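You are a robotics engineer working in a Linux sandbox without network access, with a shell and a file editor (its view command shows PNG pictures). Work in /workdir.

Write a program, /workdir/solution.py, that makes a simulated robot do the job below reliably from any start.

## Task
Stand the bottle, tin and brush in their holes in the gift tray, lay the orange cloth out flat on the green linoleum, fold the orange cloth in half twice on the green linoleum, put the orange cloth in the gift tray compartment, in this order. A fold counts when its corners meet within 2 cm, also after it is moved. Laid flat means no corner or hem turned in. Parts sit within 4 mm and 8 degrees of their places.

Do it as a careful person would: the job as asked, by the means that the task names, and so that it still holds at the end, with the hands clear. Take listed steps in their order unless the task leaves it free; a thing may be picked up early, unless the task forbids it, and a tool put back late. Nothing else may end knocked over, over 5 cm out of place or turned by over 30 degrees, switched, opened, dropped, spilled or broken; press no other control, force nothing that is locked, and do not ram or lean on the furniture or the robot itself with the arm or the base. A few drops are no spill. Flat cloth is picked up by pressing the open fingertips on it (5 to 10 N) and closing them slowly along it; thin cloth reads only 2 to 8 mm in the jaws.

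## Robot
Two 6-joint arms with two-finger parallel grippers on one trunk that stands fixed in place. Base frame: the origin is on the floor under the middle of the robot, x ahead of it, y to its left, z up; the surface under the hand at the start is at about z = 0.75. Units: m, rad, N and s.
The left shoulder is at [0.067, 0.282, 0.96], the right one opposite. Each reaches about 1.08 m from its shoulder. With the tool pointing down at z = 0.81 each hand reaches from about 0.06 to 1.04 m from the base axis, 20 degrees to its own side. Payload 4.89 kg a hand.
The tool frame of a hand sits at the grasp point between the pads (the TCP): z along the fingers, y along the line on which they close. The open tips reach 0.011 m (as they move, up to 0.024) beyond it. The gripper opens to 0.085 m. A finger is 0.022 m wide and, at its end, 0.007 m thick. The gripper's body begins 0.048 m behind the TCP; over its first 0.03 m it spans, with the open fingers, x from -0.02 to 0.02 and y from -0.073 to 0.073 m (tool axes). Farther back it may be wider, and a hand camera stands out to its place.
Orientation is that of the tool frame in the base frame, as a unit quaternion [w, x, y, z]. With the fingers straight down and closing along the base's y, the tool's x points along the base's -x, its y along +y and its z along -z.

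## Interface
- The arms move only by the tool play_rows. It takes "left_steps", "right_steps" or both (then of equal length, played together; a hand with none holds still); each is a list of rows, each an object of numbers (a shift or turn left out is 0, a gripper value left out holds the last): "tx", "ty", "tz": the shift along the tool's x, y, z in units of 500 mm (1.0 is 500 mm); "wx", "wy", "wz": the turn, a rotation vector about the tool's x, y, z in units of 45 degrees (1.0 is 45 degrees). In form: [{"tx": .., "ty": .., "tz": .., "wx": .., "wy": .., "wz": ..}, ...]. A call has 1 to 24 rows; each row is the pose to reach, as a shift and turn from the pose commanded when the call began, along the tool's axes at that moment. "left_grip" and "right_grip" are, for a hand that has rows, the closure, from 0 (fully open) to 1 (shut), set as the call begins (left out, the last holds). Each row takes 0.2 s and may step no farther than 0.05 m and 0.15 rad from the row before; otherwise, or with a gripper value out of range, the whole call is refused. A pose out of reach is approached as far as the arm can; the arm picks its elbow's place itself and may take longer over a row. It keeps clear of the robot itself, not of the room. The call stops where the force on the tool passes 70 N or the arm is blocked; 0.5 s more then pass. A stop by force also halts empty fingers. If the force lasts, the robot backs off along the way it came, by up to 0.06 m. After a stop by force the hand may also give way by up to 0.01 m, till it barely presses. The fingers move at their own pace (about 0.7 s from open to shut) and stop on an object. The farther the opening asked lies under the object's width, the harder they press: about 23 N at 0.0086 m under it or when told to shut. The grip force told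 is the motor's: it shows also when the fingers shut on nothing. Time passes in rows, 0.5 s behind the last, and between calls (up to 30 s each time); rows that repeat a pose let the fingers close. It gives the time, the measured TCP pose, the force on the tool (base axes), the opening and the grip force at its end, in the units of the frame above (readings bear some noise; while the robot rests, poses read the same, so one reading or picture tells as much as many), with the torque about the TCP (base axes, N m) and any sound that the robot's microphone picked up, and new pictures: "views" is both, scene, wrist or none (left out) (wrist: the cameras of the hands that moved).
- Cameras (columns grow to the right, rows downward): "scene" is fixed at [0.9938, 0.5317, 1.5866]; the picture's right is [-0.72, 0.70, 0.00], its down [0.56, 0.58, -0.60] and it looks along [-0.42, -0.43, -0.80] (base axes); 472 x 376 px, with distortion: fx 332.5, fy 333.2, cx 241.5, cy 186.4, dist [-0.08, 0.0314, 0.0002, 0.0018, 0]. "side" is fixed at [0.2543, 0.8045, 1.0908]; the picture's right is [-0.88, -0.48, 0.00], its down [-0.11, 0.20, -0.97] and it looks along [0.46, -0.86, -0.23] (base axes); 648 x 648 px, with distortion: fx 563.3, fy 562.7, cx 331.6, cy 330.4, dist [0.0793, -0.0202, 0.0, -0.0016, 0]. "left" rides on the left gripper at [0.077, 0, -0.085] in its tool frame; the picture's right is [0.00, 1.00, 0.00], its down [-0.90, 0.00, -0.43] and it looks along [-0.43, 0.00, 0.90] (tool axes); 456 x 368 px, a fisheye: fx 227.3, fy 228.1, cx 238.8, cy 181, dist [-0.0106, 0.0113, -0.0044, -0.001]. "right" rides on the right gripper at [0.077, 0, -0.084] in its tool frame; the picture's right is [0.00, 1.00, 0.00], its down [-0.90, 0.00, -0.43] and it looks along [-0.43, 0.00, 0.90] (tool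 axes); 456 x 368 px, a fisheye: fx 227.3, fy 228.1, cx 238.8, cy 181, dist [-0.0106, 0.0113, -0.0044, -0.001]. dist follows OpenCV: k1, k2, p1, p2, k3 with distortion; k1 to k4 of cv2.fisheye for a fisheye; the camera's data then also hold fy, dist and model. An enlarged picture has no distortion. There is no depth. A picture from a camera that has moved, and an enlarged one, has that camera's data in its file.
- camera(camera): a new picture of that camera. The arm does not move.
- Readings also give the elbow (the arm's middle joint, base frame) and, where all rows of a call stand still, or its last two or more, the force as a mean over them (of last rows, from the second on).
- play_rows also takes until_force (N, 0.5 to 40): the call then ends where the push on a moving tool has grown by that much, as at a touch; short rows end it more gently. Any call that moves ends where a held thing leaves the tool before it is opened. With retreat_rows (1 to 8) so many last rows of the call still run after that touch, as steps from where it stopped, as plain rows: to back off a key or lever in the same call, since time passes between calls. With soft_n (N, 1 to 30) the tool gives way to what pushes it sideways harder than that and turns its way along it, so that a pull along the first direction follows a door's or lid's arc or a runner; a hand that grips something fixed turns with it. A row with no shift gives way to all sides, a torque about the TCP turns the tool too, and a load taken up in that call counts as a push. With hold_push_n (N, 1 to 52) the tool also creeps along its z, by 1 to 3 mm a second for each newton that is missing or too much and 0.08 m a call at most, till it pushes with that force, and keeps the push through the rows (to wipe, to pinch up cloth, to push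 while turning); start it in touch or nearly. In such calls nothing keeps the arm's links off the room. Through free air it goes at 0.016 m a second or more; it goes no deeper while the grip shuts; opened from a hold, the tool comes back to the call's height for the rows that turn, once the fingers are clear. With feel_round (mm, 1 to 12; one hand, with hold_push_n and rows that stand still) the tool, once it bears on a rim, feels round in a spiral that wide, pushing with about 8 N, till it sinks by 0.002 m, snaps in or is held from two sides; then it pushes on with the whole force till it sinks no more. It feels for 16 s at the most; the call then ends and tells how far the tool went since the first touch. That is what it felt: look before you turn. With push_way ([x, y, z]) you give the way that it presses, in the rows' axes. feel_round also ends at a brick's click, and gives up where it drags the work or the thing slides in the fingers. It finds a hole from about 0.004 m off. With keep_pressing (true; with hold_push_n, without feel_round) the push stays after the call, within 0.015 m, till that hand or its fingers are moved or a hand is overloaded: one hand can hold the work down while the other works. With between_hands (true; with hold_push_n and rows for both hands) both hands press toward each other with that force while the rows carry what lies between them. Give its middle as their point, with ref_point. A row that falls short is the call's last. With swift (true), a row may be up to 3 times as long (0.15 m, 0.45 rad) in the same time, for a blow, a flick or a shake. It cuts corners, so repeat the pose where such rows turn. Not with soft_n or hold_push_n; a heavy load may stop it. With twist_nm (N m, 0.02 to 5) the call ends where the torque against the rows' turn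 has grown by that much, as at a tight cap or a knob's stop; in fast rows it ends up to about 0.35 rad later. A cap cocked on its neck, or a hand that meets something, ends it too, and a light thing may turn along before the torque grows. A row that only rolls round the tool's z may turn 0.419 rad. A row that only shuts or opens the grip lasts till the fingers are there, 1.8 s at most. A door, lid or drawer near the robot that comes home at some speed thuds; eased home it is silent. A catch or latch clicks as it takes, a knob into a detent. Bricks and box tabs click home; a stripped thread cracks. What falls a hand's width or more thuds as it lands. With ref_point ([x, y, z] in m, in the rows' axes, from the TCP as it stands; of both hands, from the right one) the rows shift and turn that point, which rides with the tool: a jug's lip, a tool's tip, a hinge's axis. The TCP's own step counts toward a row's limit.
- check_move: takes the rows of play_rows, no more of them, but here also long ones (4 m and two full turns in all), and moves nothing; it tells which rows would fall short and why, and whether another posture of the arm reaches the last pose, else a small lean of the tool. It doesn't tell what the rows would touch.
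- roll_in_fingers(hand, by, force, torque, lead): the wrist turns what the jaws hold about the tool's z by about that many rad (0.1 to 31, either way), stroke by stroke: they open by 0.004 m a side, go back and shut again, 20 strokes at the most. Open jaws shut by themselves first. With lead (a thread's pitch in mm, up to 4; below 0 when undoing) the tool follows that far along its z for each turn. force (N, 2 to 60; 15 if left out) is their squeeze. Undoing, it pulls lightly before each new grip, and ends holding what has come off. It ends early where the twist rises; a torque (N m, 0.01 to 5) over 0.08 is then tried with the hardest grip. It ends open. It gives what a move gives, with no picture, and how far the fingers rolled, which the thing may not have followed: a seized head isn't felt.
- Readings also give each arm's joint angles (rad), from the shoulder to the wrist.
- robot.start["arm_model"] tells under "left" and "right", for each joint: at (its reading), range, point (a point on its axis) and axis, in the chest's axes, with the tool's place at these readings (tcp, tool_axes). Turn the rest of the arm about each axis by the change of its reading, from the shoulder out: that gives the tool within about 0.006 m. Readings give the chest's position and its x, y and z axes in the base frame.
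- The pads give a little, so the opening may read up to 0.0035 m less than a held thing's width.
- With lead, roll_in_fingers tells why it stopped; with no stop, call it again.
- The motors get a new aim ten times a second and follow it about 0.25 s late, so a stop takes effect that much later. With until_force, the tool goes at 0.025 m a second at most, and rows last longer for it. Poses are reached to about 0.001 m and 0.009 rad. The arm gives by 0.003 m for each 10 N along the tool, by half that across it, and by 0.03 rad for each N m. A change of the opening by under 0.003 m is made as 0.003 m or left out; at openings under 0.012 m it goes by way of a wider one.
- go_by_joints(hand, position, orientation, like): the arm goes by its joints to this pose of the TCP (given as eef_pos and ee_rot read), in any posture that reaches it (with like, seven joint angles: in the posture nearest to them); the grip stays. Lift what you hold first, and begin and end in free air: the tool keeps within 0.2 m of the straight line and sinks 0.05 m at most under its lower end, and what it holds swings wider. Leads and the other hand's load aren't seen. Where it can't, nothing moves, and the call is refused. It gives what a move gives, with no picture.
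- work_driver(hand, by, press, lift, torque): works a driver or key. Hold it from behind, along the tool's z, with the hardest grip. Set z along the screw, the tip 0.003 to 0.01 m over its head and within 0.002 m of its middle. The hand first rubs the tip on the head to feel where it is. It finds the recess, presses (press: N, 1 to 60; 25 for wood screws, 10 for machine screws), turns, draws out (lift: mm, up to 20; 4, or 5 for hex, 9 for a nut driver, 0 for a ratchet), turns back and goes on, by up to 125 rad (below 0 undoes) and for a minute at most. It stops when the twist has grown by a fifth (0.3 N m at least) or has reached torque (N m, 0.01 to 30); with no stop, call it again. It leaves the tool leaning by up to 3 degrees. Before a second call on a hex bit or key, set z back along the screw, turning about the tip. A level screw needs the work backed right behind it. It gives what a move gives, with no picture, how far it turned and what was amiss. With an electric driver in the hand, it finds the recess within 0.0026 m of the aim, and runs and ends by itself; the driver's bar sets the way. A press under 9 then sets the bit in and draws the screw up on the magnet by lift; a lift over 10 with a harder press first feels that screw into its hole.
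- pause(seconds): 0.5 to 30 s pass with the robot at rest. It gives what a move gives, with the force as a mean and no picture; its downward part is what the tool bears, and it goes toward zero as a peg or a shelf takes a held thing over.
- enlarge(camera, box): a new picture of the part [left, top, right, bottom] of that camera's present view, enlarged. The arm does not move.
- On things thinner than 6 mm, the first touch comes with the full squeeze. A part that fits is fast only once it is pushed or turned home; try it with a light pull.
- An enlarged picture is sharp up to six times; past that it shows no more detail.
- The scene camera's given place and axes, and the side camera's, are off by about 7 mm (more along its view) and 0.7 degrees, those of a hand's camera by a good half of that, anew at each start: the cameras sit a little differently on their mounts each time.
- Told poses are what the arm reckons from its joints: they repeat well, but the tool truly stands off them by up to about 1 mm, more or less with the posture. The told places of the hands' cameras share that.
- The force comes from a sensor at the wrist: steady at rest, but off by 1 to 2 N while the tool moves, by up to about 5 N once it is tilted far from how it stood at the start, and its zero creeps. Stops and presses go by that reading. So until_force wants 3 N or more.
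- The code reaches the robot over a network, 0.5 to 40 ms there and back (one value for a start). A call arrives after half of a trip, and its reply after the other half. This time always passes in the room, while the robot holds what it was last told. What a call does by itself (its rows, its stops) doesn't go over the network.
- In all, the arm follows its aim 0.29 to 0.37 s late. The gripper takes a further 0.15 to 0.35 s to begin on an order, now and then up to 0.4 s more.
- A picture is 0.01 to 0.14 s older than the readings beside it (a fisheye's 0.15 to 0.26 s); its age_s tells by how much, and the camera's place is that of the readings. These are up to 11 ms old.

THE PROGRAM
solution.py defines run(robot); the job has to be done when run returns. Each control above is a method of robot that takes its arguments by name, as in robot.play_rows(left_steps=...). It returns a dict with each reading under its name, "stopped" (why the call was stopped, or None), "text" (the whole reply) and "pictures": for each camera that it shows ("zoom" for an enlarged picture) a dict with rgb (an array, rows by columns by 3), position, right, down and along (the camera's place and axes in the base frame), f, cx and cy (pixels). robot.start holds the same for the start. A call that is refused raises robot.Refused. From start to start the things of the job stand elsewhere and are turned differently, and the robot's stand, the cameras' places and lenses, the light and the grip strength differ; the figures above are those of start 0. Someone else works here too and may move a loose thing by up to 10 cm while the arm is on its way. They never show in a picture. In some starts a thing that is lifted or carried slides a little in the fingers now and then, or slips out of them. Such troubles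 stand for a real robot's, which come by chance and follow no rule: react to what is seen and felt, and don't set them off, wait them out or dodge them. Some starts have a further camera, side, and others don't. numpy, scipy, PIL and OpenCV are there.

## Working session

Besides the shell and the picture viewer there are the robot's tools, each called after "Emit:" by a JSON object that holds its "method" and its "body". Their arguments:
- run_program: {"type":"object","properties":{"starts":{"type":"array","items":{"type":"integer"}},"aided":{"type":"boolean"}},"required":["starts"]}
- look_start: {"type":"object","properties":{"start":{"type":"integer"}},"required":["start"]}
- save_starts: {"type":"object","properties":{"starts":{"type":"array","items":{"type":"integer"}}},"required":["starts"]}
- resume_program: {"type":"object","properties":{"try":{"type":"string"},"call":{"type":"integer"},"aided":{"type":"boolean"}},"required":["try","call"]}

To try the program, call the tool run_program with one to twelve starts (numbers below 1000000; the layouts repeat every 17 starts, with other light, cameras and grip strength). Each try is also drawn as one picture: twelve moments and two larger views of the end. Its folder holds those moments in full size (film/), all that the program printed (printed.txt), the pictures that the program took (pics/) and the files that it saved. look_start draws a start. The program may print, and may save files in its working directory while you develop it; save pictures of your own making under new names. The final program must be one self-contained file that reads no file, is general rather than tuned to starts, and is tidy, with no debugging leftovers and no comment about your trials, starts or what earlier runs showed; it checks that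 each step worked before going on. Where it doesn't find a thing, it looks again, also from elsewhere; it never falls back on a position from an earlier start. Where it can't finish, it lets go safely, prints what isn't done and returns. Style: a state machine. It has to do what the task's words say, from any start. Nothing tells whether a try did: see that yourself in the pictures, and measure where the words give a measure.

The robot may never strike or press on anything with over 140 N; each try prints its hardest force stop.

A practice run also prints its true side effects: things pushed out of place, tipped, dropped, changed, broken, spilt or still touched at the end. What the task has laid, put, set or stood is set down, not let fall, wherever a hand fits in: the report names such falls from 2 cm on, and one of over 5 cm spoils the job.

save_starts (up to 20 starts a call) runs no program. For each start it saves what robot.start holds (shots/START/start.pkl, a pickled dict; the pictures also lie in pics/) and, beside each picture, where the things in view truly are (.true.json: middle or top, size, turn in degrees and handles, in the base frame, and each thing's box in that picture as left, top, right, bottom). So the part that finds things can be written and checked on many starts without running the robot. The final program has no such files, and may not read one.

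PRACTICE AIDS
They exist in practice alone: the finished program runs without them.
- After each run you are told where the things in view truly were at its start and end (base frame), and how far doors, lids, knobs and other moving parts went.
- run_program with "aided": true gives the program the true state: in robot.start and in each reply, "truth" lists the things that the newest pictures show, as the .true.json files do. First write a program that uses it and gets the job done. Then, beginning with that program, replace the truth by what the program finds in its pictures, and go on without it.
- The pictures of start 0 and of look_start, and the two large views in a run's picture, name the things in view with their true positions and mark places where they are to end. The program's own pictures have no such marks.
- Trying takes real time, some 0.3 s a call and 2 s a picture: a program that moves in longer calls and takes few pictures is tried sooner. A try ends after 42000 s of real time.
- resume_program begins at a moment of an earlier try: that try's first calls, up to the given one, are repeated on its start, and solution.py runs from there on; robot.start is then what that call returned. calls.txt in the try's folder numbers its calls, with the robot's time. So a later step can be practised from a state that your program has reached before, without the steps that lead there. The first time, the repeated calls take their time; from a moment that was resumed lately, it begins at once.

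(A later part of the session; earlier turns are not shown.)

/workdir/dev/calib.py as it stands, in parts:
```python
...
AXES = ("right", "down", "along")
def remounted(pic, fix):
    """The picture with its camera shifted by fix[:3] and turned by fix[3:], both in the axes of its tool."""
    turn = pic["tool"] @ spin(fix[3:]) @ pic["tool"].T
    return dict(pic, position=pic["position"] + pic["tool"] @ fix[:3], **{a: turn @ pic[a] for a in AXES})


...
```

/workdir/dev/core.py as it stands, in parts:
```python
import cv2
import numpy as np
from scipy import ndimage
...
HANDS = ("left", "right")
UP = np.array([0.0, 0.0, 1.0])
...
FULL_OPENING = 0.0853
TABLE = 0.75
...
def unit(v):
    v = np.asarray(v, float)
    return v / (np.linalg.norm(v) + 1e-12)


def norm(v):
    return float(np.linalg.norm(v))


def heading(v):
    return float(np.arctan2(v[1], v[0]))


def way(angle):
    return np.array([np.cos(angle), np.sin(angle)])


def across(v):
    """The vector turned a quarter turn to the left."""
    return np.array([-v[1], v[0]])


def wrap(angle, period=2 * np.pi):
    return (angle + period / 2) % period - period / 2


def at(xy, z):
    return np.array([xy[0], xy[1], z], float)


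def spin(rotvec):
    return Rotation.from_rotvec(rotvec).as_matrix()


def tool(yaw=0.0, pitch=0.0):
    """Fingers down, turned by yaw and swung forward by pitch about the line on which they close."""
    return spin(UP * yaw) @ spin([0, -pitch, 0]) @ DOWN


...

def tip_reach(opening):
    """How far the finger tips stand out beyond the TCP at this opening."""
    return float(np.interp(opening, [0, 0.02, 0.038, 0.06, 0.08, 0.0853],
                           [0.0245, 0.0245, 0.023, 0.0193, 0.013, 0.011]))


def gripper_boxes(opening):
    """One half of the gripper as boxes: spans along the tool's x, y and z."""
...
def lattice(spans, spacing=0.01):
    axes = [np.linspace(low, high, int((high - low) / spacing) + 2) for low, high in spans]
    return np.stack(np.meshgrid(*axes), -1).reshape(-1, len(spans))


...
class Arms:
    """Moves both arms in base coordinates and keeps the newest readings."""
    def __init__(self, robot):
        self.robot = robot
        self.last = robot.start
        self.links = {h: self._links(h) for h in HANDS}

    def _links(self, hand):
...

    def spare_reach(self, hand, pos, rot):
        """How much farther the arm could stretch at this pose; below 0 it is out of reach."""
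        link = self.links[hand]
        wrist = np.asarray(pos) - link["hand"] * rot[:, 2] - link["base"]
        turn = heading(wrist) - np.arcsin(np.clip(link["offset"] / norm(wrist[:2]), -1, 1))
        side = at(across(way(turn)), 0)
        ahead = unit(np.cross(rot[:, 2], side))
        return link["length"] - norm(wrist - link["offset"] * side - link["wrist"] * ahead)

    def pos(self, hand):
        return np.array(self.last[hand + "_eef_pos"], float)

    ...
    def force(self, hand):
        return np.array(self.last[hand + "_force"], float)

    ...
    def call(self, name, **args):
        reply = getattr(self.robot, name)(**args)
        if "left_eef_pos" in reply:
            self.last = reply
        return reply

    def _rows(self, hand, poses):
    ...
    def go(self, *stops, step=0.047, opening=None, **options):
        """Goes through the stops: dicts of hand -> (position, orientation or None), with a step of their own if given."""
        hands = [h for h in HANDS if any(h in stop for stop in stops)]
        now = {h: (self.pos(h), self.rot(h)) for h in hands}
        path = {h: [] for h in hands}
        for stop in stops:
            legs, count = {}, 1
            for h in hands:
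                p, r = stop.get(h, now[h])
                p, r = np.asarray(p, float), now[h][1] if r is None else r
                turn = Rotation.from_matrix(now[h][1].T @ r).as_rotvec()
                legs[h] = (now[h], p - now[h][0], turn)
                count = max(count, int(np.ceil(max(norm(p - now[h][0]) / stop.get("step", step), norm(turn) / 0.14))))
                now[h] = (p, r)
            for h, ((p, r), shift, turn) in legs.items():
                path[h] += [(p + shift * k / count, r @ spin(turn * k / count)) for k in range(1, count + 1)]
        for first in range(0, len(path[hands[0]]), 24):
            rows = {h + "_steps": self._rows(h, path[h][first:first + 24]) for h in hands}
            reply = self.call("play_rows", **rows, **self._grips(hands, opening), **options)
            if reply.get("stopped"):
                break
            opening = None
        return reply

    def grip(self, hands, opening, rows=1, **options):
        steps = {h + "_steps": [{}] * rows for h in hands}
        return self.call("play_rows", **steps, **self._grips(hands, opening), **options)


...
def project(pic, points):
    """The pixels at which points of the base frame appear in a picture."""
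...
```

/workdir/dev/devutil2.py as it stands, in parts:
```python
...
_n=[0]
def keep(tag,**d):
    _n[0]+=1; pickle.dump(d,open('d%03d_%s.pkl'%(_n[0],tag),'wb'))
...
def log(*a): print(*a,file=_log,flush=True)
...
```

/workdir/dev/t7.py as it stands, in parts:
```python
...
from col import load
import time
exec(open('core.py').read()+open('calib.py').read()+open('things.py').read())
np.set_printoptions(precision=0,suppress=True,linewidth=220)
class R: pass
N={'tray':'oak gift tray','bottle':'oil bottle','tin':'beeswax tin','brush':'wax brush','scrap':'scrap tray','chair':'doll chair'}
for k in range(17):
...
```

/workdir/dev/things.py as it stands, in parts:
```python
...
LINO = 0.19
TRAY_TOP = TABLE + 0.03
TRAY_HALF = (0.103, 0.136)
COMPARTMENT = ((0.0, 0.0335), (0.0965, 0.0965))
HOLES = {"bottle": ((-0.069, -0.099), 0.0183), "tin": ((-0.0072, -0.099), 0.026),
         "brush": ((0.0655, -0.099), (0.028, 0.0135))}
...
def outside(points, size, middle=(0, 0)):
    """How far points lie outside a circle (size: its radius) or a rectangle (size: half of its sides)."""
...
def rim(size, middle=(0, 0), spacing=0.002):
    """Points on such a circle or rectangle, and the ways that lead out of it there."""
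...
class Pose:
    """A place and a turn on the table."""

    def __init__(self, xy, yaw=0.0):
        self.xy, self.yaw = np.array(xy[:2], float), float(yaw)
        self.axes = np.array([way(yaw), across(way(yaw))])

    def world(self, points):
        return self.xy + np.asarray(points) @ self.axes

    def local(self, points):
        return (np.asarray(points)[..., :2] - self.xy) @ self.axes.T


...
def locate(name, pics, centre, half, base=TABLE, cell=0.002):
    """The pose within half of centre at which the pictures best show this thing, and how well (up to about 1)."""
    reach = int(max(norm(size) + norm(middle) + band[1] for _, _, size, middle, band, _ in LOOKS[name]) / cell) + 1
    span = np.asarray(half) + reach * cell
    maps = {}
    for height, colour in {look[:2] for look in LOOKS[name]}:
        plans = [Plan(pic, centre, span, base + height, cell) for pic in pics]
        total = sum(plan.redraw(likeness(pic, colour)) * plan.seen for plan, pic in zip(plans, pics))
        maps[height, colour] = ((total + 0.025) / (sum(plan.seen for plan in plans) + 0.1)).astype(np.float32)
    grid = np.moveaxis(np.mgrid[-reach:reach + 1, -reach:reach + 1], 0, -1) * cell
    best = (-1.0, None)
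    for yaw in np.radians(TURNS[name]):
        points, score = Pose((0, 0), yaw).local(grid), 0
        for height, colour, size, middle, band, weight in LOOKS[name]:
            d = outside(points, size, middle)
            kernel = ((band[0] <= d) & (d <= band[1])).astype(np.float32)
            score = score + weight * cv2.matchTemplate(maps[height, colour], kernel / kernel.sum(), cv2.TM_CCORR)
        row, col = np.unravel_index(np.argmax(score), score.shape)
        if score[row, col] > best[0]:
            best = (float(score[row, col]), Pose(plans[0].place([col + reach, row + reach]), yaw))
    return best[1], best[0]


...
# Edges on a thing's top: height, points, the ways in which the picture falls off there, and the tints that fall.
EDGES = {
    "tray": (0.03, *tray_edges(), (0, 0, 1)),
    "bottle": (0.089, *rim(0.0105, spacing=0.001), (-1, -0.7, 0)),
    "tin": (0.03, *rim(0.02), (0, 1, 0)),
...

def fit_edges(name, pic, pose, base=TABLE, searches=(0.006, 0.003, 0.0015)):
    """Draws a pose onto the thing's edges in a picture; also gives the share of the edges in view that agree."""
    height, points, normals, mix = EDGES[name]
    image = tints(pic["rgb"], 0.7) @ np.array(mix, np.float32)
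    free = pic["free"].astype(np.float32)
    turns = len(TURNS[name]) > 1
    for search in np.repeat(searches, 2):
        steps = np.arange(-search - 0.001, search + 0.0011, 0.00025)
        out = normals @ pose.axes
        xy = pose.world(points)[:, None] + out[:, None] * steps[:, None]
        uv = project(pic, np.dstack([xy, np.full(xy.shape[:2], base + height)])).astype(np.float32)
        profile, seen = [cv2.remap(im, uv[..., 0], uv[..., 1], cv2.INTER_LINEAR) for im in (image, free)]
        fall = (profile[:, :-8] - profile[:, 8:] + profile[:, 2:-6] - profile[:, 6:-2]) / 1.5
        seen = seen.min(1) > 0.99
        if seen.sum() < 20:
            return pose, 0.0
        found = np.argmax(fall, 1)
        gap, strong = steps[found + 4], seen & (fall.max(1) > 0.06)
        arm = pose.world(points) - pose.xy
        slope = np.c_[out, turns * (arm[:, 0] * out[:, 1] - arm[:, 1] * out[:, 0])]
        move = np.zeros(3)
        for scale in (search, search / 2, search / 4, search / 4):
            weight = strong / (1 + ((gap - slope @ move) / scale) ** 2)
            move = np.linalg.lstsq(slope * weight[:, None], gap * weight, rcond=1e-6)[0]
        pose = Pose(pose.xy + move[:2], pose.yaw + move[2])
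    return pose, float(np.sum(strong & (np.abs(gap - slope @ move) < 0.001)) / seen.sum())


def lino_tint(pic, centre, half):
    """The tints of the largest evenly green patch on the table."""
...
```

View /workdir/dev/m.png

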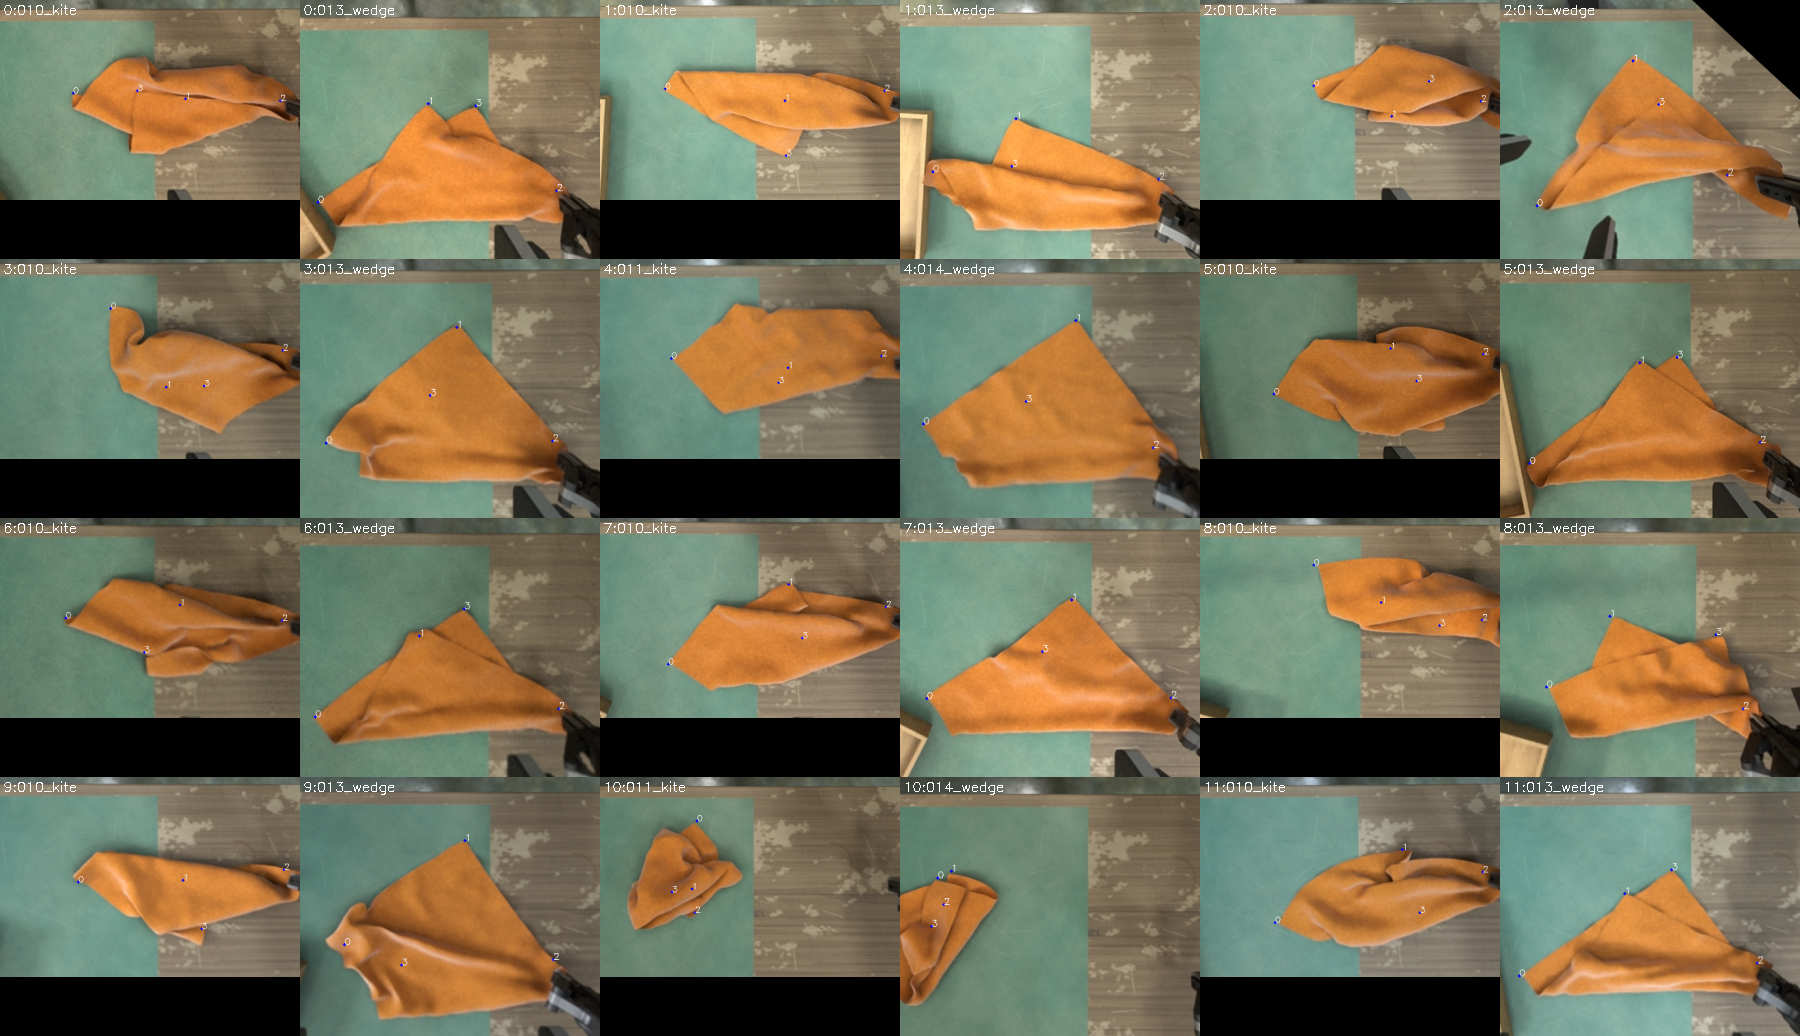

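```bash
cd /workdir/dev; export PYTHONPATH=$PYTHONPATH:/workdir/dev:/workdir; python3 - <<'E'
s=open('core.py').read()
a=s.index('    def spare_reach'); b=s.index('    def pos(self')
s=s[:a]+'''    def _wrist(self, hand, pos, rot):
        """Where the forearm ends, the way from there to the wrist, and the way from the wrist to the tool's axis."""
        link = self.links[hand]
        wrist = np.asarray(pos) - link["hand"] * rot[:, 2]
        out = (wrist - link["base"])[:2]
        side = at(across(way(heading(out) - np.arcsin(np.clip(link["offset"] / norm(out), -1, 1)))), 0)
        ahead = unit(np.cross(rot[:, 2], side)) * link["wrist"]
        return wrist - link["offset"] * side - ahead, link["offset"] * side, ahead

    def spare_reach(self, hand, pos, rot):
        """How much farther the arm could stretch at this pose; below 0 it is out of reach."""
        return self.links[hand]["length"] - norm(self._wrist(hand, pos, rot)[0] - self.links[hand]["base"])

    def body(self, hand, pos, rot, opening):
        """The gripper, its camera and the wrist at a pose as balls: rows of x, y, z and radius."""
        half = np.vstack([lattice(box) for box in gripper_boxes(opening)])
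        skin = np.c_[np.vstack([half, half * [1, -1, 1]]), np.zeros(2 * len(half))]
        core = [(0.077, 0, -0.095, 0.028), (0.045, 0, -0.1, 0.025)] + [(0, 0, -z, 0.045) for z in np.arange(0.1, 0.26, 0.03)]
        balls = np.vstack([skin, core])
        balls[:, :3] = pos + balls[:, :3] @ rot.T
        end, side, ahead = self._wrist(hand, pos, rot)
        back = unit(at(self.links[hand]["base"] - end, 0))
        wrist = [end + side * t for t in np.arange(-0.2, 1.2, 0.15)] + [end + side + ahead / 2]
        wrist += [end + back * t for t in (0.04, 0.08, 0.12)]
        return np.vstack([balls, np.c_[wrist, np.full(len(wrist), 0.045)]])

'''+s[b:]
s=s.replace('''                turn = Rotation.from_matrix(now[h][1].T @ r).as_rotvec()
                legs''','''                turn = turn_between(now[h][1], r)
                legs''')
s=s.replace('''                count = max(count, int(np.ceil(max(norm(p - now[h][0]) / stop.get("step", step), norm(turn) / 0.14))))
''','''                rows = max(norm(p - now[h][0]) / stop.get("step", step), norm(turn) / (0.3 if options.get("swift") else 0.14))
                count = max(count, int(np.ceil(rows)))
''')
s=s.replace('''def tip_reach(opening)''','''def yaw_of(rot):
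    return wrap(heading(rot[:, 1]) - np.pi / 2)


def turn_between(start, end):
    """The turn from one orientation to another in tool axes, the way round that the wrist can go."""
    turn = Rotation.from_matrix(start.T @ end).as_rotvec()
    swing = yaw_of(end) - yaw_of(start)
    if abs(swing) > 2 and (start @ turn)[2] * swing < 0:
        turn = turn * (1 - 2 * np.pi / norm(turn))
    return turn


def tip_reach(opening)''')
s=s.replace('''        self.last = robot.start
''','''        self.last = robot.start
        self.moved = False
''').replace('''            self.last = reply
''','''            self.last = reply
        self.moved = name == "play_rows"
''')
s=s.replace("import cv2\n","import time\n\nimport cv2\n",1)
open('core.py','w').write(s)
s=open('things.py').read()
s=s.replace('''EDGES = {
''','''EDGES = {
    "lino": (0, *rim((LINO, LINO), spacing=0.006), (-1, 0, 0)),
''')
s+='''

# The room that a thing takes up: (size, middle, height).
SOLIDS = {
    "bottle": [(0.0175, (0, 0), 0.072), (0.011, (0, 0), 0.089)],
    "tin": [(0.025, (0, 0), 0.03)],
    "brush": [((0.03, 0.014), (0, 0), 0.04)],
    "tray": [(TRAY_HALF, (0, 0), 0.03)],
    "scrap": [((0.0475, 0.0875), (0, 0), 0.03)],
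    "chair": [((0.08, 0.072), (0, 0), 0.095), ((0.08, 0.014), (0, 0.05), 0.255)],
}


def clearance(balls, things):
    """The least gap between balls (x, y, z, radius) and things (name -> pose)."""
    least = 1.0
    for name, pose in things.items():
        for size, middle, height in SOLIDS[name]:
            beside, over = outside(pose.local(balls), size, middle), balls[:, 2] - pose.base - height
            gap = np.where((beside > 0) & (over > 0), np.hypot(beside, over), np.maximum(beside, over))
            least = min(least, float(np.min(gap - balls[:, 3])))
    return least


def skin(name, pose):
    """A thing's foot and top as balls."""
    return np.vstack([np.c_[pose.world(points), np.full(len(points), pose.base + z), np.zeros(len(points))]
                      for size, middle, height in SOLIDS[name] for z in (0, height)
                      for points in [rim(size, middle, 0.008)[0]]])


class Eyes:
    """Takes pictures, with the hands' cameras put right and the colours measured against the linoleum."""

    def __init__(self, arms):
        self.arms, self.tint = arms, {}
        self.fix = {h: np.zeros(6) for h in HANDS}
        self.mount = {}
        for hand in HANDS:
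            pic, rot = arms.robot.start["pictures"][hand], arms.rot(hand)
            self.mount[hand] = dict(pic, position=rot.T @ (pic["position"] - arms.pos(hand)),
                                    **{a: rot.T @ pic[a] for a in AXES})

    def dressed(self, pic, camera):
        pic = dict(pic, lino=self.tint.get(camera), free=np.ones(pic["rgb"].shape[:2], bool))
        if camera in HANDS:
            pic = remounted(dict(pic, tool=self.arms.rot(camera)), self.fix[camera])
            pic["free"] = free_view(pic, self.arms.pos(camera), pic["tool"], self.arms.opening(camera))
        return pic

    def _take(self, name, **args):
        if self.arms.moved:
            time.sleep(0.3)
        return self.arms.call(name, **args)["pictures"]

    def wide(self, camera):
        return self.dressed(self._take("camera", camera=camera)[camera], camera)

    def close(self, hand, centre, half, z=TABLE):
        """An enlarged picture of a level patch."""
        half = np.broadcast_to(half, 2)
        patch = np.array([at(centre[:2] + half * (i, j), z) for i in (-1, 0, 1) for j in (-1, 0, 1)])
        pixels = project(self.mount[hand], (patch - self.arms.pos(hand)) @ self.arms.rot(hand))
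        height, width = self.mount[hand]["rgb"].shape[:2]
        low = np.clip(pixels.min(0), (0.08 * width, 0), (0.7 * width, 0.6 * height))
        high = np.clip(pixels.max(0), low + 60, (0.94 * width, 0.82 * height))
        return self.dressed(self._take("enlarge", camera=hand, box=[int(v) for v in (*low, *high)])["zoom"], hand)
'''
s=s.replace('''    """A place and a turn on the table."""

    def __init__(self, xy, yaw=0.0):
        self.xy, self.yaw = np.array(xy[:2], float), float(yaw)''','''    """Where a thing stands, how it is turned, and the level of its foot."""

    def __init__(self, xy, yaw=0.0, base=TABLE):
        self.xy, self.yaw, self.base = np.array(xy[:2], float), float(yaw), base''')
s=s.replace("Pose(plans[0].place([col + reach, row + reach]), yaw))","Pose(plans[0].place([col + reach, row + reach]), yaw, base))")
s=s.replace("def fit_edges(name, pic, pose, base=TABLE, searches","def fit_edges(name, pic, pose, searches").replace("np.full(xy.shape[:2], base + height)","np.full(xy.shape[:2], pose.base + height)").replace("pose.yaw + move[2])","pose.yaw + move[2], pose.base)")
open('things.py','w').write(s)
E
cat > bench.py <<'E'


# ---------------------------------------------------------------- the work place

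class Trouble(Exception):
    """A step did not work out."""


class Bench:
    """What stands where, and how the hands get about without touching it."""

    def __init__(self, robot):
        self.arms = Arms(robot)
        self.eyes = Eyes(self.arms)
        self.lino = None
        self.things = {}

    def on_lino(self, x, y):
        return self.lino + (x, y)

    def others(self, *names):
        return {name: pose for name, pose in self.things.items() if name not in names}

    def room(self, hand, pos, rot, opening, things):
        """How well a pose keeps clear of things and within reach, in metres up to 0.02."""
        spare = self.arms.spare_reach(hand, pos, rot)
        return min(0.02, 2 * spare, clearance(self.arms.body(hand, pos, rot, opening), things))

    def overhead(self, hand, xy, height, yaw=0.0, opening=FULL_OPENING):
        """A pose with the hand's camera at this height, as nearly over xy as reach and room allow."""
        home = unit(self.arms.links[hand]["base"][:2] - xy)
        options = [(0.1 * short + 0.1 * rise + 0.003 * abs(turn), short, rise, turn) for short in np.arange(0, 0.5, 0.02)
                   for rise in (0, 0.06, 0.15) for turn in (0, 0.5, -0.5, 1, -1) if abs(yaw + turn) < 2]
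        for _, short, rise, turn in sorted(options):
            rot = tool(yaw + turn)
            pos = at(xy + home * short, height + rise) - rot @ self.eyes.mount[hand]["position"]
            if self.arms.spare_reach(hand, pos, rot) > 0.01 and self.room(hand, pos, rot, opening, self.things) > 0.015:
                return pos, rot
        raise Trouble("there is no room to look from")

    def route(self, hand, pos, rot, opening=None, load=None, ignore=()):
        """Stops that take a hand, and the balls that it carries, to a pose: as low as keeps clear of things."""
        start, turned = self.arms.pos(hand), self.arms.rot(hand)
        turn, things = turn_between(turned, rot), self.others(*ignore)
        opening = max(self.arms.opening(hand), opening or 0)

        def gap(p, r):
            balls = self.arms.body(hand, p, r, opening)
            if load is not None:
                balls = np.vstack([balls, np.c_[p + (load[:, :3] - start) @ turned @ r.T, load[:, 3]]])
            return clearance(balls, things)

        need = min(0.018, gap(pos, rot) - 0.002)
        shares = np.linspace(0, 1, int(max(norm(pos - start) / 0.03, norm(turn) / 0.25)) + 2)
        low, high = sorted((start[2], pos[2]))
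        for level in [low] + [high + rise for rise in (0, 0.015, 0.03, 0.05, 0.08, 0.12, 0.18, 0.26)]:
            first, last = at(start, max(start[2], level)), at(pos, max(pos[2], level))
            if all(gap(first + (last - first) * t, turned @ spin(turn * t)) > need for t in shares):
                break
        legs = [(first, turned)] * (first[2] > start[2] + 1e-3) + [(last, rot)] + [(pos, rot)] * (last[2] > pos[2] + 1e-3)
        return [{hand: leg} for leg in legs]

    def travel(self, opening=None, **goals):
        """Takes empty hands to their poses, at the same time."""
        routes = [self.route(hand, *goal, opening) for hand, goal in goals.items()]
        stops = [{h: leg for r in routes if i < len(r) for h, leg in r[i].items()} for i in range(max(map(len, routes)))]
        self.move(*stops, stops[-1], step=0.08, opening=opening, swift=True)

    def move(self, *stops, **options):
        """A move that nothing is meant to stop."""
        reply = self.arms.go(*stops, **options)
        if reply.get("stopped"):
            raise Trouble("a move was stopped: " + str(reply["stopped"]))

    def parked(self, hand):
        return at(self.on_lino(-0.2, 0.42 if hand == "left" else -0.3), 1.05), tool()

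    def find_lino(self):
        pics = []
        for camera in ("scene", *HANDS):
            pic = self.eyes.wide(camera)
            pic["lino"] = self.eyes.tint[camera] = lino_tint(pic, (0.75, 0.0), (0.25, 0.45))
            pics += [pic] * bool(pic["lino"][0] < -0.08)
        pose, score = locate("lino", pics, (0.75, 0.0), (0.25, 0.4), cell=0.005) if pics else (None, 0)
        if score < 0.2:
            raise Trouble("the linoleum is not to be seen")
        self.lino = pose.xy

    def survey(self):
        """Looks the table over at three turns of the hands, puts their cameras right and notes what stands where."""
        centres = dict(left=self.on_lino(-0.02, 0.24), right=self.on_lino(-0.04, -0.34))
        wide, close = {h: [] for h in HANDS}, {h: [] for h in HANDS}
        self.eyes.fix = {h: np.zeros(6) for h in HANDS}
        first = -1 if yaw_of(self.arms.rot("right")) < 0 else 1
        for yaw, aside, z in ((1.3 * first, 0.06, 1.09), (0, -0.08, 1.14), (-1.3 * first, 0.0, 1.07)):
            self.travel(FULL_OPENING, left=(at(centres["left"] + (0, aside / 2), z - 0.07), tool(yaw)),
                        right=(at(centres["right"] + (0, aside), z), tool(yaw)))
            for hand in HANDS:
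                wide[hand].append(self.eyes.wide(hand))
                close[hand].append(self.eyes.close(hand, centres[hand], 0.18))
        for hand in HANDS:
            self.eyes.fix[hand], marks = mount_error(close[hand], centres[hand], 0.2)
            if marks < 25:
                raise Trouble(f"the {hand} camera shows too few marks on the table")
            self.eyes.tint[hand] = np.median([lino_tint(pic, self.lino, 0.17) for pic in wide[hand]], 0)
            wide[hand] = [dict(remounted(pic, self.eyes.fix[hand]), lino=self.eyes.tint[hand]) for pic in wide[hand]]
        self.lino = np.median([fit_edges("lino", pic, Pose(self.lino), (0.04, 0.015, 0.004))[0].xy for pic in wide["left"]], 0)
        for name, pics in (("chair", wide["right"]), ("scrap", wide["right"])):
            pose, score = locate(name, pics, self.on_lino(0.05, -0.55), (0.3, 0.3), cell=0.005)
            if score > 0.3:
                self.things[name] = pose
        for name in ("tray", *HOLES):
            self.spot(name, wide["right"], self.on_lino(0.05, -0.3), (0.27, 0.4))

    def spot(self, name, pics, centre, half, base=TABLE):
        """Notes a thing's pose if the pictures show it."""
        if name == "tray":
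            pose, _ = locate(name, pics, centre, half, cell=0.005)
            pose, score = max((fit_edges(name, pic, Pose(pose.xy, pose.yaw + flip), (0.015, 0.007, 0.003))
                               for pic in pics for flip in (0, np.pi)), key=lambda fit: fit[1])
        else:
            pose, score = locate(name, pics, centre, half, base, 0.001 if np.max(half) < 0.05 else 0.002)
        if score > 0.45:
            self.things[name] = pose
        return score > 0.45

    def seek(self, name):
        """Looks for a thing from one place after another, beginning where it was last seen."""
        places = [self.on_lino(x, y) for x, y in ((-0.08, -0.3), (0.1, -0.2), (-0.08, -0.1), (0.08, -0.45), (-0.1, -0.5))]
        if name in self.things:
            places.insert(0, self.things[name].xy - (0.04, 0))
        for xy in places:
            self.travel(FULL_OPENING, right=self.overhead("right", xy, 1.14))
            if self.spot(name, [self.eyes.wide("right")], xy, 0.25):
                return
        self.things.pop(name, None)
        raise Trouble(f"the {name} is not to be seen")
E
cat > parts.py <<'E'


# ---------------------------------------------------------------- the tray and its parts

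# Height, depth of the hole, height of the finger tips in the grasp, and the grasps: (turn against the thing, width).
PARTS = {
    "bottle": dict(height=0.089, depth=0.022, tips=0.030, grasps=[(0, 0.035)]),
    "tin": dict(height=0.03, depth=0.014, tips=0.017, grasps=[(0, 0.05)]),
    "brush": dict(height=0.04, depth=0.018, tips=0.024, grasps=[(0, 0.028), (np.pi / 2, 0.06)]),
}
CLOTH_PLACE = (-0.03, 0.038)
CLOTH = 0.28


class Tray:
    """Stands the parts in the gift tray and slides it about."""

    def __init__(self, bench):
        self.bench, self.arms, self.eyes, self.things = bench, bench.arms, bench.eyes, bench.things
        self.filled = []
        self.shifted = np.zeros(2)

    def seat(self, name):
        tray = self.things["tray"]
        return Pose(tray.world(HOLES[name][0]), tray.yaw, TRAY_TOP - PARTS[name]["depth"])

    def sight(self, pic):
        """Takes the tray's pose anew from a picture, if it is still about where it was."""
        pose, score = fit_edges("tray", pic, self.things["tray"], (0.008, 0.004, 0.002))
        if score > 0.5:
            self.things["tray"] = pose
            self.things.update({name: self.seat(name) for name in self.filled})
        return score > 0.5

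    def find(self):
        if "tray" not in self.things or not self.sight(self.eyes.wide("right")):
            self.bench.seek("tray")
            self.things.update({name: self.seat(name) for name in self.filled})

    @staticmethod
    def _hold(name, pose, yaw, pitch, width):
        """The tool's pose in a grasp of the part."""
        rot = tool(yaw, pitch)
        pad = at(pose.xy, pose.base + PARTS[name]["tips"] + 0.007 + 0.009 * abs(pitch))
        return pad - rot[:, 2] * (tip_reach(width) - 0.007), rot

    def _best_yaw(self, name, pose, grasp, pitch, spare, things):
        turn, width = grasp
        yaws = np.arange(-1.8, 1.81, 0.3)
        if name == "brush":
            yaws = [y for y in wrap(pose.yaw + turn + np.array([0, np.pi])) if abs(y) < 2.2]

        def worth(yaw):
            pos, rot = self._hold(name, pose, yaw, pitch, width)
            reach = self.arms.spare_reach("right", pos + UP * 0.05, rot)
            return min(self.bench.room("right", pos, rot, width + spare, things), 2 * reach) - 0.001 * abs(yaw)

        return max((worth(yaw), yaw) for yaw in yaws)

    def _plan(self, name):
        """The roomiest way to take a part and set it in: grasp, pitch and the tool's yaw at the part."""
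        plans = []
        for pitch in (0, 0.15, -0.15, 0.3, 0.45):
            for rank, grasp in enumerate(PARTS[name]["grasps"]):
                take = self._best_yaw(name, self.things[name], grasp, pitch, 0.024, self.bench.others(name))
                give = self._best_yaw(name, self.seat(name), grasp, pitch, 0.012, self.bench.others(name, "tray"))
                plans.append((min(take[0], give[0]) - 0.02 * abs(pitch) - 0.004 * rank, grasp, pitch, take[1]))
            if max(plans)[0] > 0.011:
                break
        return max(plans)[1:]

    def _measure(self, name, yaw=0.0):
        """Looks straight down on a part for its exact pose."""
        for _ in range(4):
            guess, top = self.things[name], PARTS[name]["height"]
            self.bench.travel(FULL_OPENING, right=self.bench.overhead("right", guess.xy, TABLE + top + 0.19, yaw))
            pic = self.eyes.close("right", guess.xy, 0.055, guess.base + top)
            if self.bench.spot(name, [pic], guess.xy, 0.025, guess.base):
                self.things[name], score = fit_edges(name, pic, self.things[name], (0.003, 0.0015))
                if score > 0.5:
                    return
            elif not self.bench.spot(name, [self.eyes.wide("right")], guess.xy, 0.15):
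                self.bench.seek(name)
        raise Trouble(f"the {name} does not show clearly")

    def take(self, name):
        """Grasps a part; gives the grasp and the tool's pitch."""
        arms, part = self.arms, PARTS[name]
        if name not in self.things:
            self.bench.seek(name)
        self._measure(name, np.clip(self._plan(name)[2], -1.5, 1.5))
        grasp, pitch, yaw = self._plan(name)
        pose, width = self.things[name], grasp[1]
        pos, rot = self._hold(name, pose, yaw, pitch, width)
        self.bench.travel(min(width + 0.024, FULL_OPENING), right=(pos + UP * (part["height"] - part["tips"] + 0.015), rot))
        still, score = locate(name, [dict(self.eyes.wide("right"))], pose.xy, 0.012, pose.base, 0.001)
        if score < 0.3 or norm(still.xy - pose.xy) > 0.005:
            raise Trouble(f"the {name} has been moved")
        self.bench.move(dict(right=(pos, rot)), step=0.02, until_force=6)
        arms.grip(["right"], width - 0.012)
        if abs(arms.opening("right") - width) > 0.005:
            raise Trouble(f"the {name} is not in the fingers")
        return grasp, pitch

    def set_in(self, name, grasp, pitch):
        """Carries the part to its hole and lowers it in."""
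        arms, depth, width = self.arms, PARTS[name]["depth"], grasp[1]
        load = skin(name, self.things[name])
        load = np.c_[(load[:, :3] - arms.pos("right")) @ arms.rot("right"), load[:, 3]]
        for _ in range(3):
            yaw = self._best_yaw(name, self.seat(name), grasp, pitch, 0.012, self.bench.others(name, "tray"))[1]
            pos, rot = self._hold(name, self.seat(name), yaw, pitch, width)
            carried = np.c_[arms.pos("right") + load[:, :3] @ arms.rot("right").T, load[:, 3]]
            stops = self.bench.route("right", pos + UP * (depth + 0.02), rot, load=carried, ignore=[name])
            self.bench.move(*stops, step=0.04)
            before = self.things["tray"]
            if not self.sight(self.eyes.wide("right")):
                if not self.bench.spot("tray", [self.eyes.wide("right")], before.xy, 0.14):
                    break
                self.things.update({other: self.seat(other) for other in self.filled})
            elif norm(self.things["tray"].xy - before.xy) < 0.01:
                self.sight(self.eyes.close("right", self.seat(name).xy, 0.09, TRAY_TOP))
                yaw += (self.things["tray"].yaw - before.yaw) * (name == "brush")
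                return self._sink(name, *self._hold(name, self.seat(name), yaw, pitch, width), width)
        raise Trouble("the tray does not show clearly")

    def _sink(self, name, pos, rot, width):
        arms, depth = self.arms, PARTS[name]["depth"]
        push = dict(push_way=[float(v) for v in rot.T @ -UP])
        self.bench.move(dict(right=(pos + UP * (depth + 0.012), rot)), step=0.02)
        arms.go(dict(right=(pos - UP * 0.01, rot)), step=0.004, until_force=4)
        if arms.pos("right")[2] > pos[2] + 0.004:
            arms.grip(["right"], None, 3, hold_push_n=9, feel_round=5, **push)
        if arms.pos("right")[2] > pos[2] + depth * 0.6 + 0.002:
            raise Trouble(f"the {name} does not go into its hole")
        arms.grip(["right"], width + 0.012)
        self.things[name] = self.seat(name)
        self.bench.move(dict(right=(arms.pos("right") + UP * (PARTS[name]["height"] - PARTS[name]["tips"] + 0.02), None)), step=0.03)

    def check(self, name):
        """Looks whether the part stands in its hole."""
        self._measure(name, np.clip(yaw_of(self.arms.rot("right")), -1.5, 1.5))
        self.find()
        pose, seat = self.things[name], self.seat(name)
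        if norm(pose.xy - seat.xy) > 0.0035 or name == "brush" and abs(wrap(pose.yaw - seat.yaw, np.pi)) > 0.12:
            raise Trouble(f"the {name} does not stand in its hole")
        self.filled.append(name)

    def _free_shift(self, wanted):
        """The shortest free slide after which the tray stands as wanted; failing that, the one that comes nearest."""
        tray, things = self.things["tray"], self.bench.others("tray", *self.filled)
        rim_balls = skin("tray", tray)[::2]
        need = min(0.015, clearance(rim_balls, things) - 0.002)
        best = (wanted(tray), np.zeros(2))
        for angle in np.radians(range(0, 360, 10)):
            for length in np.arange(0.01, 0.24, 0.01):
                shift = way(angle) * length
                balls = rim_balls + (*shift, 0, 0)
                if clearance(balls, things) < need or balls[:, 0].min() < self.bench.lino[0] - LINO:
                    break
                cost = wanted(Pose(tray.xy + shift, tray.yaw)) + 0.05 * length
                best = min(best, (cost, shift), key=lambda option: option[0])
        return best[1]

    def shift_for_reach(self):
        def short(tray):
            return max(0, 0.012 - min(self.arms.spare_reach("right", at(tray.world(middle), 0.85), tool())
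                                      for middle, _ in HOLES.values()))
        return self._free_shift(short) if short(self.things["tray"]) > 0.008 else np.zeros(2)

    def shift_for_cloth(self):
        place, points = self.bench.on_lino(*CLOTH_PLACE), rim(TRAY_HALF, spacing=0.01)[0] * 1.02
        points = np.vstack([points, lattice([(-h, h) for h in TRAY_HALF], 1)])

        def crowding(tray):
            reach = self.arms.spare_reach("right", at(tray.world(COMPARTMENT[0]), 0.82), tool())
            return max(0, 0.05 - outside(tray.world(points), (CLOTH / 2, CLOTH / 2), place).min()) + max(0, -reach)
        return self._free_shift(crowding) if crowding(self.things["tray"]) > 0.012 else np.zeros(2)

    def slide(self, shift):
        """Takes the tray by a wall of its compartment and slides it over the table."""
        arms, tray = self.arms, self.things["tray"]
        points, normals = rim(np.add(COMPARTMENT[1], 0.003), COMPARTMENT[0], 0.02)
        options = []
        for point, normal in zip(points, normals):
            if normal[1] >= 0 and abs(across(normal) @ (point - COMPARTMENT[0])) < 0.07:
                for pitch in (0, 0.25, -0.25):
                    yaw = wrap(heading(normal @ tray.axes) - np.pi / 2, np.pi)
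                    rot, xy = tool(yaw, pitch), tray.world(point)
                    pos = at(xy, TABLE + 0.014) - rot[:, 2] * tip_reach(0)
                    room = min(self.bench.room("right", pos + UP * 0.04, rot, 0.04, {}),
                               self.bench.room("right", pos, rot, 0.04, self.bench.others("tray")),
                               self.bench.room("right", pos + at(shift, 0), rot, 0.03, self.bench.others("tray", *self.filled)))
                    lever = abs(across(unit(shift)) @ (xy - tray.xy))
                    options.append((room - 0.1 * lever - 0.01 * abs(pitch), len(options), point, yaw, pitch))
        point, yaw, pitch = max(options)[2:]
        rot = tool(yaw, pitch)
        self.bench.travel(0.04, right=(at(tray.world(point), TRAY_TOP + 0.05) - rot[:, 2] * tip_reach(0), rot))
        if not self.sight(self.eyes.wide("right")):
            raise Trouble("the tray has been moved")
        tray = self.things["tray"]
        pos = at(tray.world(point), TABLE + 0.014) - rot[:, 2] * tip_reach(0)
        self.bench.move(dict(right=(pos + UP * 0.025, rot)))
        self.bench.move(dict(right=(pos, rot)), step=0.01, until_force=8)
        arms.grip(["right"], 0)
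        if not 0.002 < arms.opening("right") < 0.011:
            raise Trouble("the tray's wall is not in the fingers")
        start = arms.pos("right")
        arms.go(dict(right=(start + at(shift, 0), None)), step=0.014)
        went = (arms.pos("right") - start)[:2]
        arms.grip(["right"], 0.03)
        self.things["tray"] = Pose(tray.xy + went, tray.yaw)
        self.things.update({name: self.seat(name) for name in self.filled})
        self.bench.move(dict(right=(arms.pos("right") + UP * 0.07, None)))
        self.find()
        self.shifted += self.things["tray"].xy - tray.xy
E
cat > p1.py <<'E'

def run(robot):
    import traceback
    B=Bench(robot); T=Tray(B); A=B.arms; out=[]
    N={'tray':'oak gift tray','bottle':'oil bottle','tin':'beeswax tin','brush':'wax brush','scrap':'scrap tray','chair':'doll chair'}
    TR={t['name']:t for t in robot.start.get('truth',[])}
    oc=A.call
    def call(name,**a):
        r=oc(name,**a)
        for t in r.get('truth') or []: TR[t['name']]=t
        if name=='play_rows': log('  %.1f'%r['time'],{k:v for k,v in a.items() if 'steps' not in k},A.pos('right').round(4),A.force('right').round(1),round(A.opening('right'),4),r['right_grasp_force'],r.get('stopped'), r['text'].split('\n')[0][:300] if 'feel_round' in a else '')
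        return r
    A.call=call
    for f in('wide','close'):
        def w(*a,_f=getattr(B.eyes,f),_n=f):
            p=_f(*a); keep(_n+a[0],pic=p,truth=list(TR.values())); return p
        setattr(B.eyes,f,w)
    global fit_edges,locate
    fe,lo=fit_edges,locate
    def err(n,p): return ((p.xy-TR[N[n]]['centre'][:2])*1000).round(1),round(np.degrees(wrap(p.yaw-np.radians(TR[N[n]]['yaw']),np.pi)),1)
    def fit_edges(n,*a):
        p,q=fe(n,*a); log('fit',n,_n[0],'%.2f'%q,*(err(n,p) if N.get(n) in TR else [p.xy])); return p,q
    def locate(n,*a,**k):
        p,q=lo(n,*a,**k); log('loc',n,_n[0],'%.2f'%q,*(err(n,p) if N.get(n) in TR else [p.xy])); return p,q
    try:
        B.find_lino(); B.survey(); log('lino',B.lino,B.eyes.fix); T.find()
        s=T.shift_for_reach(); log('shift',s)
        if norm(s)>0: T.slide(s)
        for n in PARTS:
            for i in range(3):
                try:
                    g=T.take(n); log('took',n,g); T.set_in(n,*g); T.check(n); log('DONE',n,TR[N[n]],TR[N['tray']]); break
                except Trouble as e:
                    out.append(str(e)); log('TROUBLE',e); A.grip(['right'],0.085); A.go(dict(right=(A.pos('right')+UP*0.1,None))); T.find()
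        s=T.shift_for_cloth(); log('shift',s); out.append(str(s))
        if norm(s)>0: T.slide(s)
        log('shifted',T.shifted)
        if norm(T.shifted)>0.02: T.slide(-T.shifted)
    except Exception as e:
        log(traceback.format_exc()); out.append(repr(e)[:150])
    print(T.filled,out)
E
cat > fake.py <<'E'
"""a kinematic stand-in for the robot: catches slips of the pen before a real run. Pictures are the start's."""
import numpy as np
from scipy.spatial.transform import Rotation as Rot
class Fake:
    class Refused(Exception): pass
    def __init__(s,k):
        from col import load
        s.start,s.T=load(k); s.start['truth']=list(s.T.values()); s.s={a:b for a,b in s.start.items() if a not in('pictures','arm_model')}; s.widths=[]
    def R(s,h): w,x,y,z=s.s[h+'_ee_rot']; return Rot.from_quat([x,y,z,w]).as_matrix()
    def play_rows(s,**k):
        m=3 if k.get('swift') else 1
        for h in('left','right'):
            if h+'_steps' not in k: assert h+'_grip' not in k,'grip without rows'; continue
            rows=k[h+'_steps']; assert 1<=len(rows)<=24; R=s.R(h); p=np.array(s.s[h+'_eef_pos']); pt=np.zeros(3); pr=Rot.identity()
            for r in rows:
                t=np.array([r.get(a,0) for a in('tx','ty','tz')])*.5; w=Rot.from_rotvec(np.array([r.get(a,0) for a in('wx','wy','wz')])*np.pi/4)
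                assert np.linalg.norm(t-pt)<=.05*m and (pr.inv()*w).magnitude()<=.15*m; pt,pr=t,w
                if hasattr(s,'A') and s.A.spare_reach(h,p+R@t,R@w.as_matrix())<0: print('reach',h,p+R@t)
            s.s[h+'_eef_pos']=list(p+R@t); q=Rot.from_matrix(R@w.as_matrix()).as_quat(); s.s[h+'_ee_rot']=[q[3],*q[:3]]
            if h+'_grip' in k:
                w=0.0853*(1-k[h+'_grip']); s.s[h+'_width']=0.003 if w<0.001 else w+0.012*(len(rows)==1 and w<s.s[h+'_width']-0.02)
        s.s['time']+=len(rows)*.2+.5
        return dict(s.s,text='',stopped=None)
    def camera(s,camera): return dict(s.s,pictures={camera:dict(s.start['pictures'][camera])})
    def enlarge(s,camera,box): return dict(s.s,pictures={'zoom':dict(s.start['pictures'][camera])})
E
cat core.py calib.py things.py bench.py parts.py devutil2.py p1.py > ../solution.py
mkdir -p /tmp/f; cd /tmp/f; cat > d1.py <<'E'
import sys,time
from fake import Fake
exec(open('/workdir/solution.py').read())
time.sleep=lambda s:0
mount_error=lambda *a:(np.zeros(6),100)
_init=Arms.__init__
def ini(s,r): _init(s,r); r.A=s
Arms.__init__=ini
Tray.check=lambda s,n:s.filled.append(n)
Tray.find=lambda s:0
Tray.sight=lambda s,p:True
Tray._measure=lambda s,n,y=0:s.bench.travel(FULL_OPENING, right=s.bench.overhead("right", s.things[n].xy, 1.0, y))
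free_view=lambda p,*a:np.ones(p['rgb'].shape[:2],bool)
for k in map(int,sys.argv[1:]):
    t=time.time(); r=Fake(k); run(r); print(k,r.s['time'],time.time()-t)
E
python3 d1.py 0 1 3 5 10; grep -E 'took|shift|Error|File' log.txt
```

```text
[] ['TypeError("can\'t multiply sequence by non-int of type \'numpy.bool\'")']
0 0.0 0.5645899772644043
[] ['TypeError("can\'t multiply sequence by non-int of type \'numpy.bool\'")']
1 0.0 0.47405552864074707
[] ['TypeError("can\'t multiply sequence by non-int of type \'numpy.bool\'")']
3 0.0 0.46875
[] ['TypeError("can\'t multiply sequence by non-int of type \'numpy.bool\'")']
5 0.0 0.4662799835205078
[] ['TypeError("can\'t multiply sequence by non-int of type \'numpy.bool\'")']
10 0.0 0.4709043502807617
  File "<string>", line 962, in run
  File "<string>", line 665, in survey
  File "<string>", line 634, in travel
  File "<string>", line 629, in route
TypeError: can't multiply sequence by non-int of type 'numpy.bool'
  File "<string>", line 962, in run
  File "<string>", line 665, in survey
  File "<string>", line 634, in travel
  File "<string>", line 629, in route
TypeError: can't multiply sequence by non-int of type 'numpy.bool'
  File "<string>", line 962, in run
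  File "<string>", line 665, in survey
  File "<string>", line 634, in travel
  File "<string>", line 629, in route
TypeError: can't multiply sequence by non-int of type 'numpy.bool'
  File "<string>", line 962, in run
  File "<string>", line 665, in survey
  File "<string>", line 634, in travel
  File "<string>", line 629, in route
TypeError: can't multiply sequence by non-int of type 'numpy.bool'
  File "<string>", line 962, in run
  File "<string>", line 665, in survey
  File "<string>", line 634, in travel
  File "<string>", line 629, in route
TypeError: can't multiply sequence by non-int of type 'numpy.bool'
```

```bash
cd /workdir/dev; export PYTHONPATH=$PYTHONPATH:/workdir/dev:/workdir; python3 - <<'E'
s=open('bench.py').read()
s=s.replace('''        legs = [(first, turned)] * (first[2] > start[2] + 1e-3) + [(last, rot)] + [(pos, rot)] * (last[2] > pos[2] + 1e-3)
        return [{hand: leg} for leg in legs]
''','''        return [{hand: leg} for leg in ((first, turned), (last, rot), (pos, rot))]
''')
a=s.index('        stops = [{h: leg for r'); b=s.index('    def move')
s=s[:a]+'''        stops = [{h: leg for stop in legs for h, leg in stop.items()} for legs in zip(*routes)]
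        self.move(*stops, step=0.08, opening=opening, swift=True)

'''+s[b:]
open('bench.py','w').write(s)
s=open('core.py').read()
s=s.replace('''            legs, count = {}, 1
''','''            legs, count = {}, 0
''').replace("count = max(count, int(np.ceil(rows)))","count = max(count, int(np.ceil(rows - 0.01)))")
s=s.replace('''        for first in range(0, len(path''','''        for h in hands:
            path[h] = path[h] or [now[h]]
        for first in range(0, len(path''')
open('core.py','w').write(s)
E
cat core.py calib.py things.py bench.py parts.py devutil2.py p1.py > ../solution.py; cd /tmp/f; for k in 0 1 3 5 10 13 15; do python3 d1.py $k 2>&1 | tail -4; grep -E 'took|shift|Error|File' log.txt | tr '\n' ' '; echo; done
```

```text
[] ["KeyError('tray')"]
0 4.5 5.14743971824646
  File "<string>", line 964, in run   File "<string>", line 876, in shift_for_reach KeyError: 'tray' 
['bottle', 'tin', 'brush'] ['[-0.02 -0.12]']
1 52.400000000000006 7.800479888916016
shift [0. 0.] took bottle ((0, 0.035), 0) took tin ((0, 0.05), 0) took brush ((0, 0.028), 0) shift [-0.02 -0.12] shifted [-0.02 -0.12] 
[] ["KeyError('tray')"]
3 4.5 5.68086314201355
  File "<string>", line 964, in run   File "<string>", line 876, in shift_for_reach KeyError: 'tray' 
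[] ["KeyError('tray')"]
5 4.5 4.259310960769653
  File "<string>", line 964, in run   File "<string>", line 876, in shift_for_reach KeyError: 'tray' 
[] ["KeyError('tray')"]
10 4.5 3.219651460647583
  File "<string>", line 964, in run   File "<string>", line 876, in shift_for_reach KeyError: 'tray' 
[] ["KeyError('tray')"]
13 4.5 5.0964744091033936
  File "<string>", line 964, in run   File "<string>", line 876, in shift_for_reach KeyError: 'tray' 
[] ["KeyError('tray')"]
15 4.5 4.548269987106323
  File "<string>", line 964, in run   File "<string>", line 876, in shift_for_reach KeyError: 'tray' 
```

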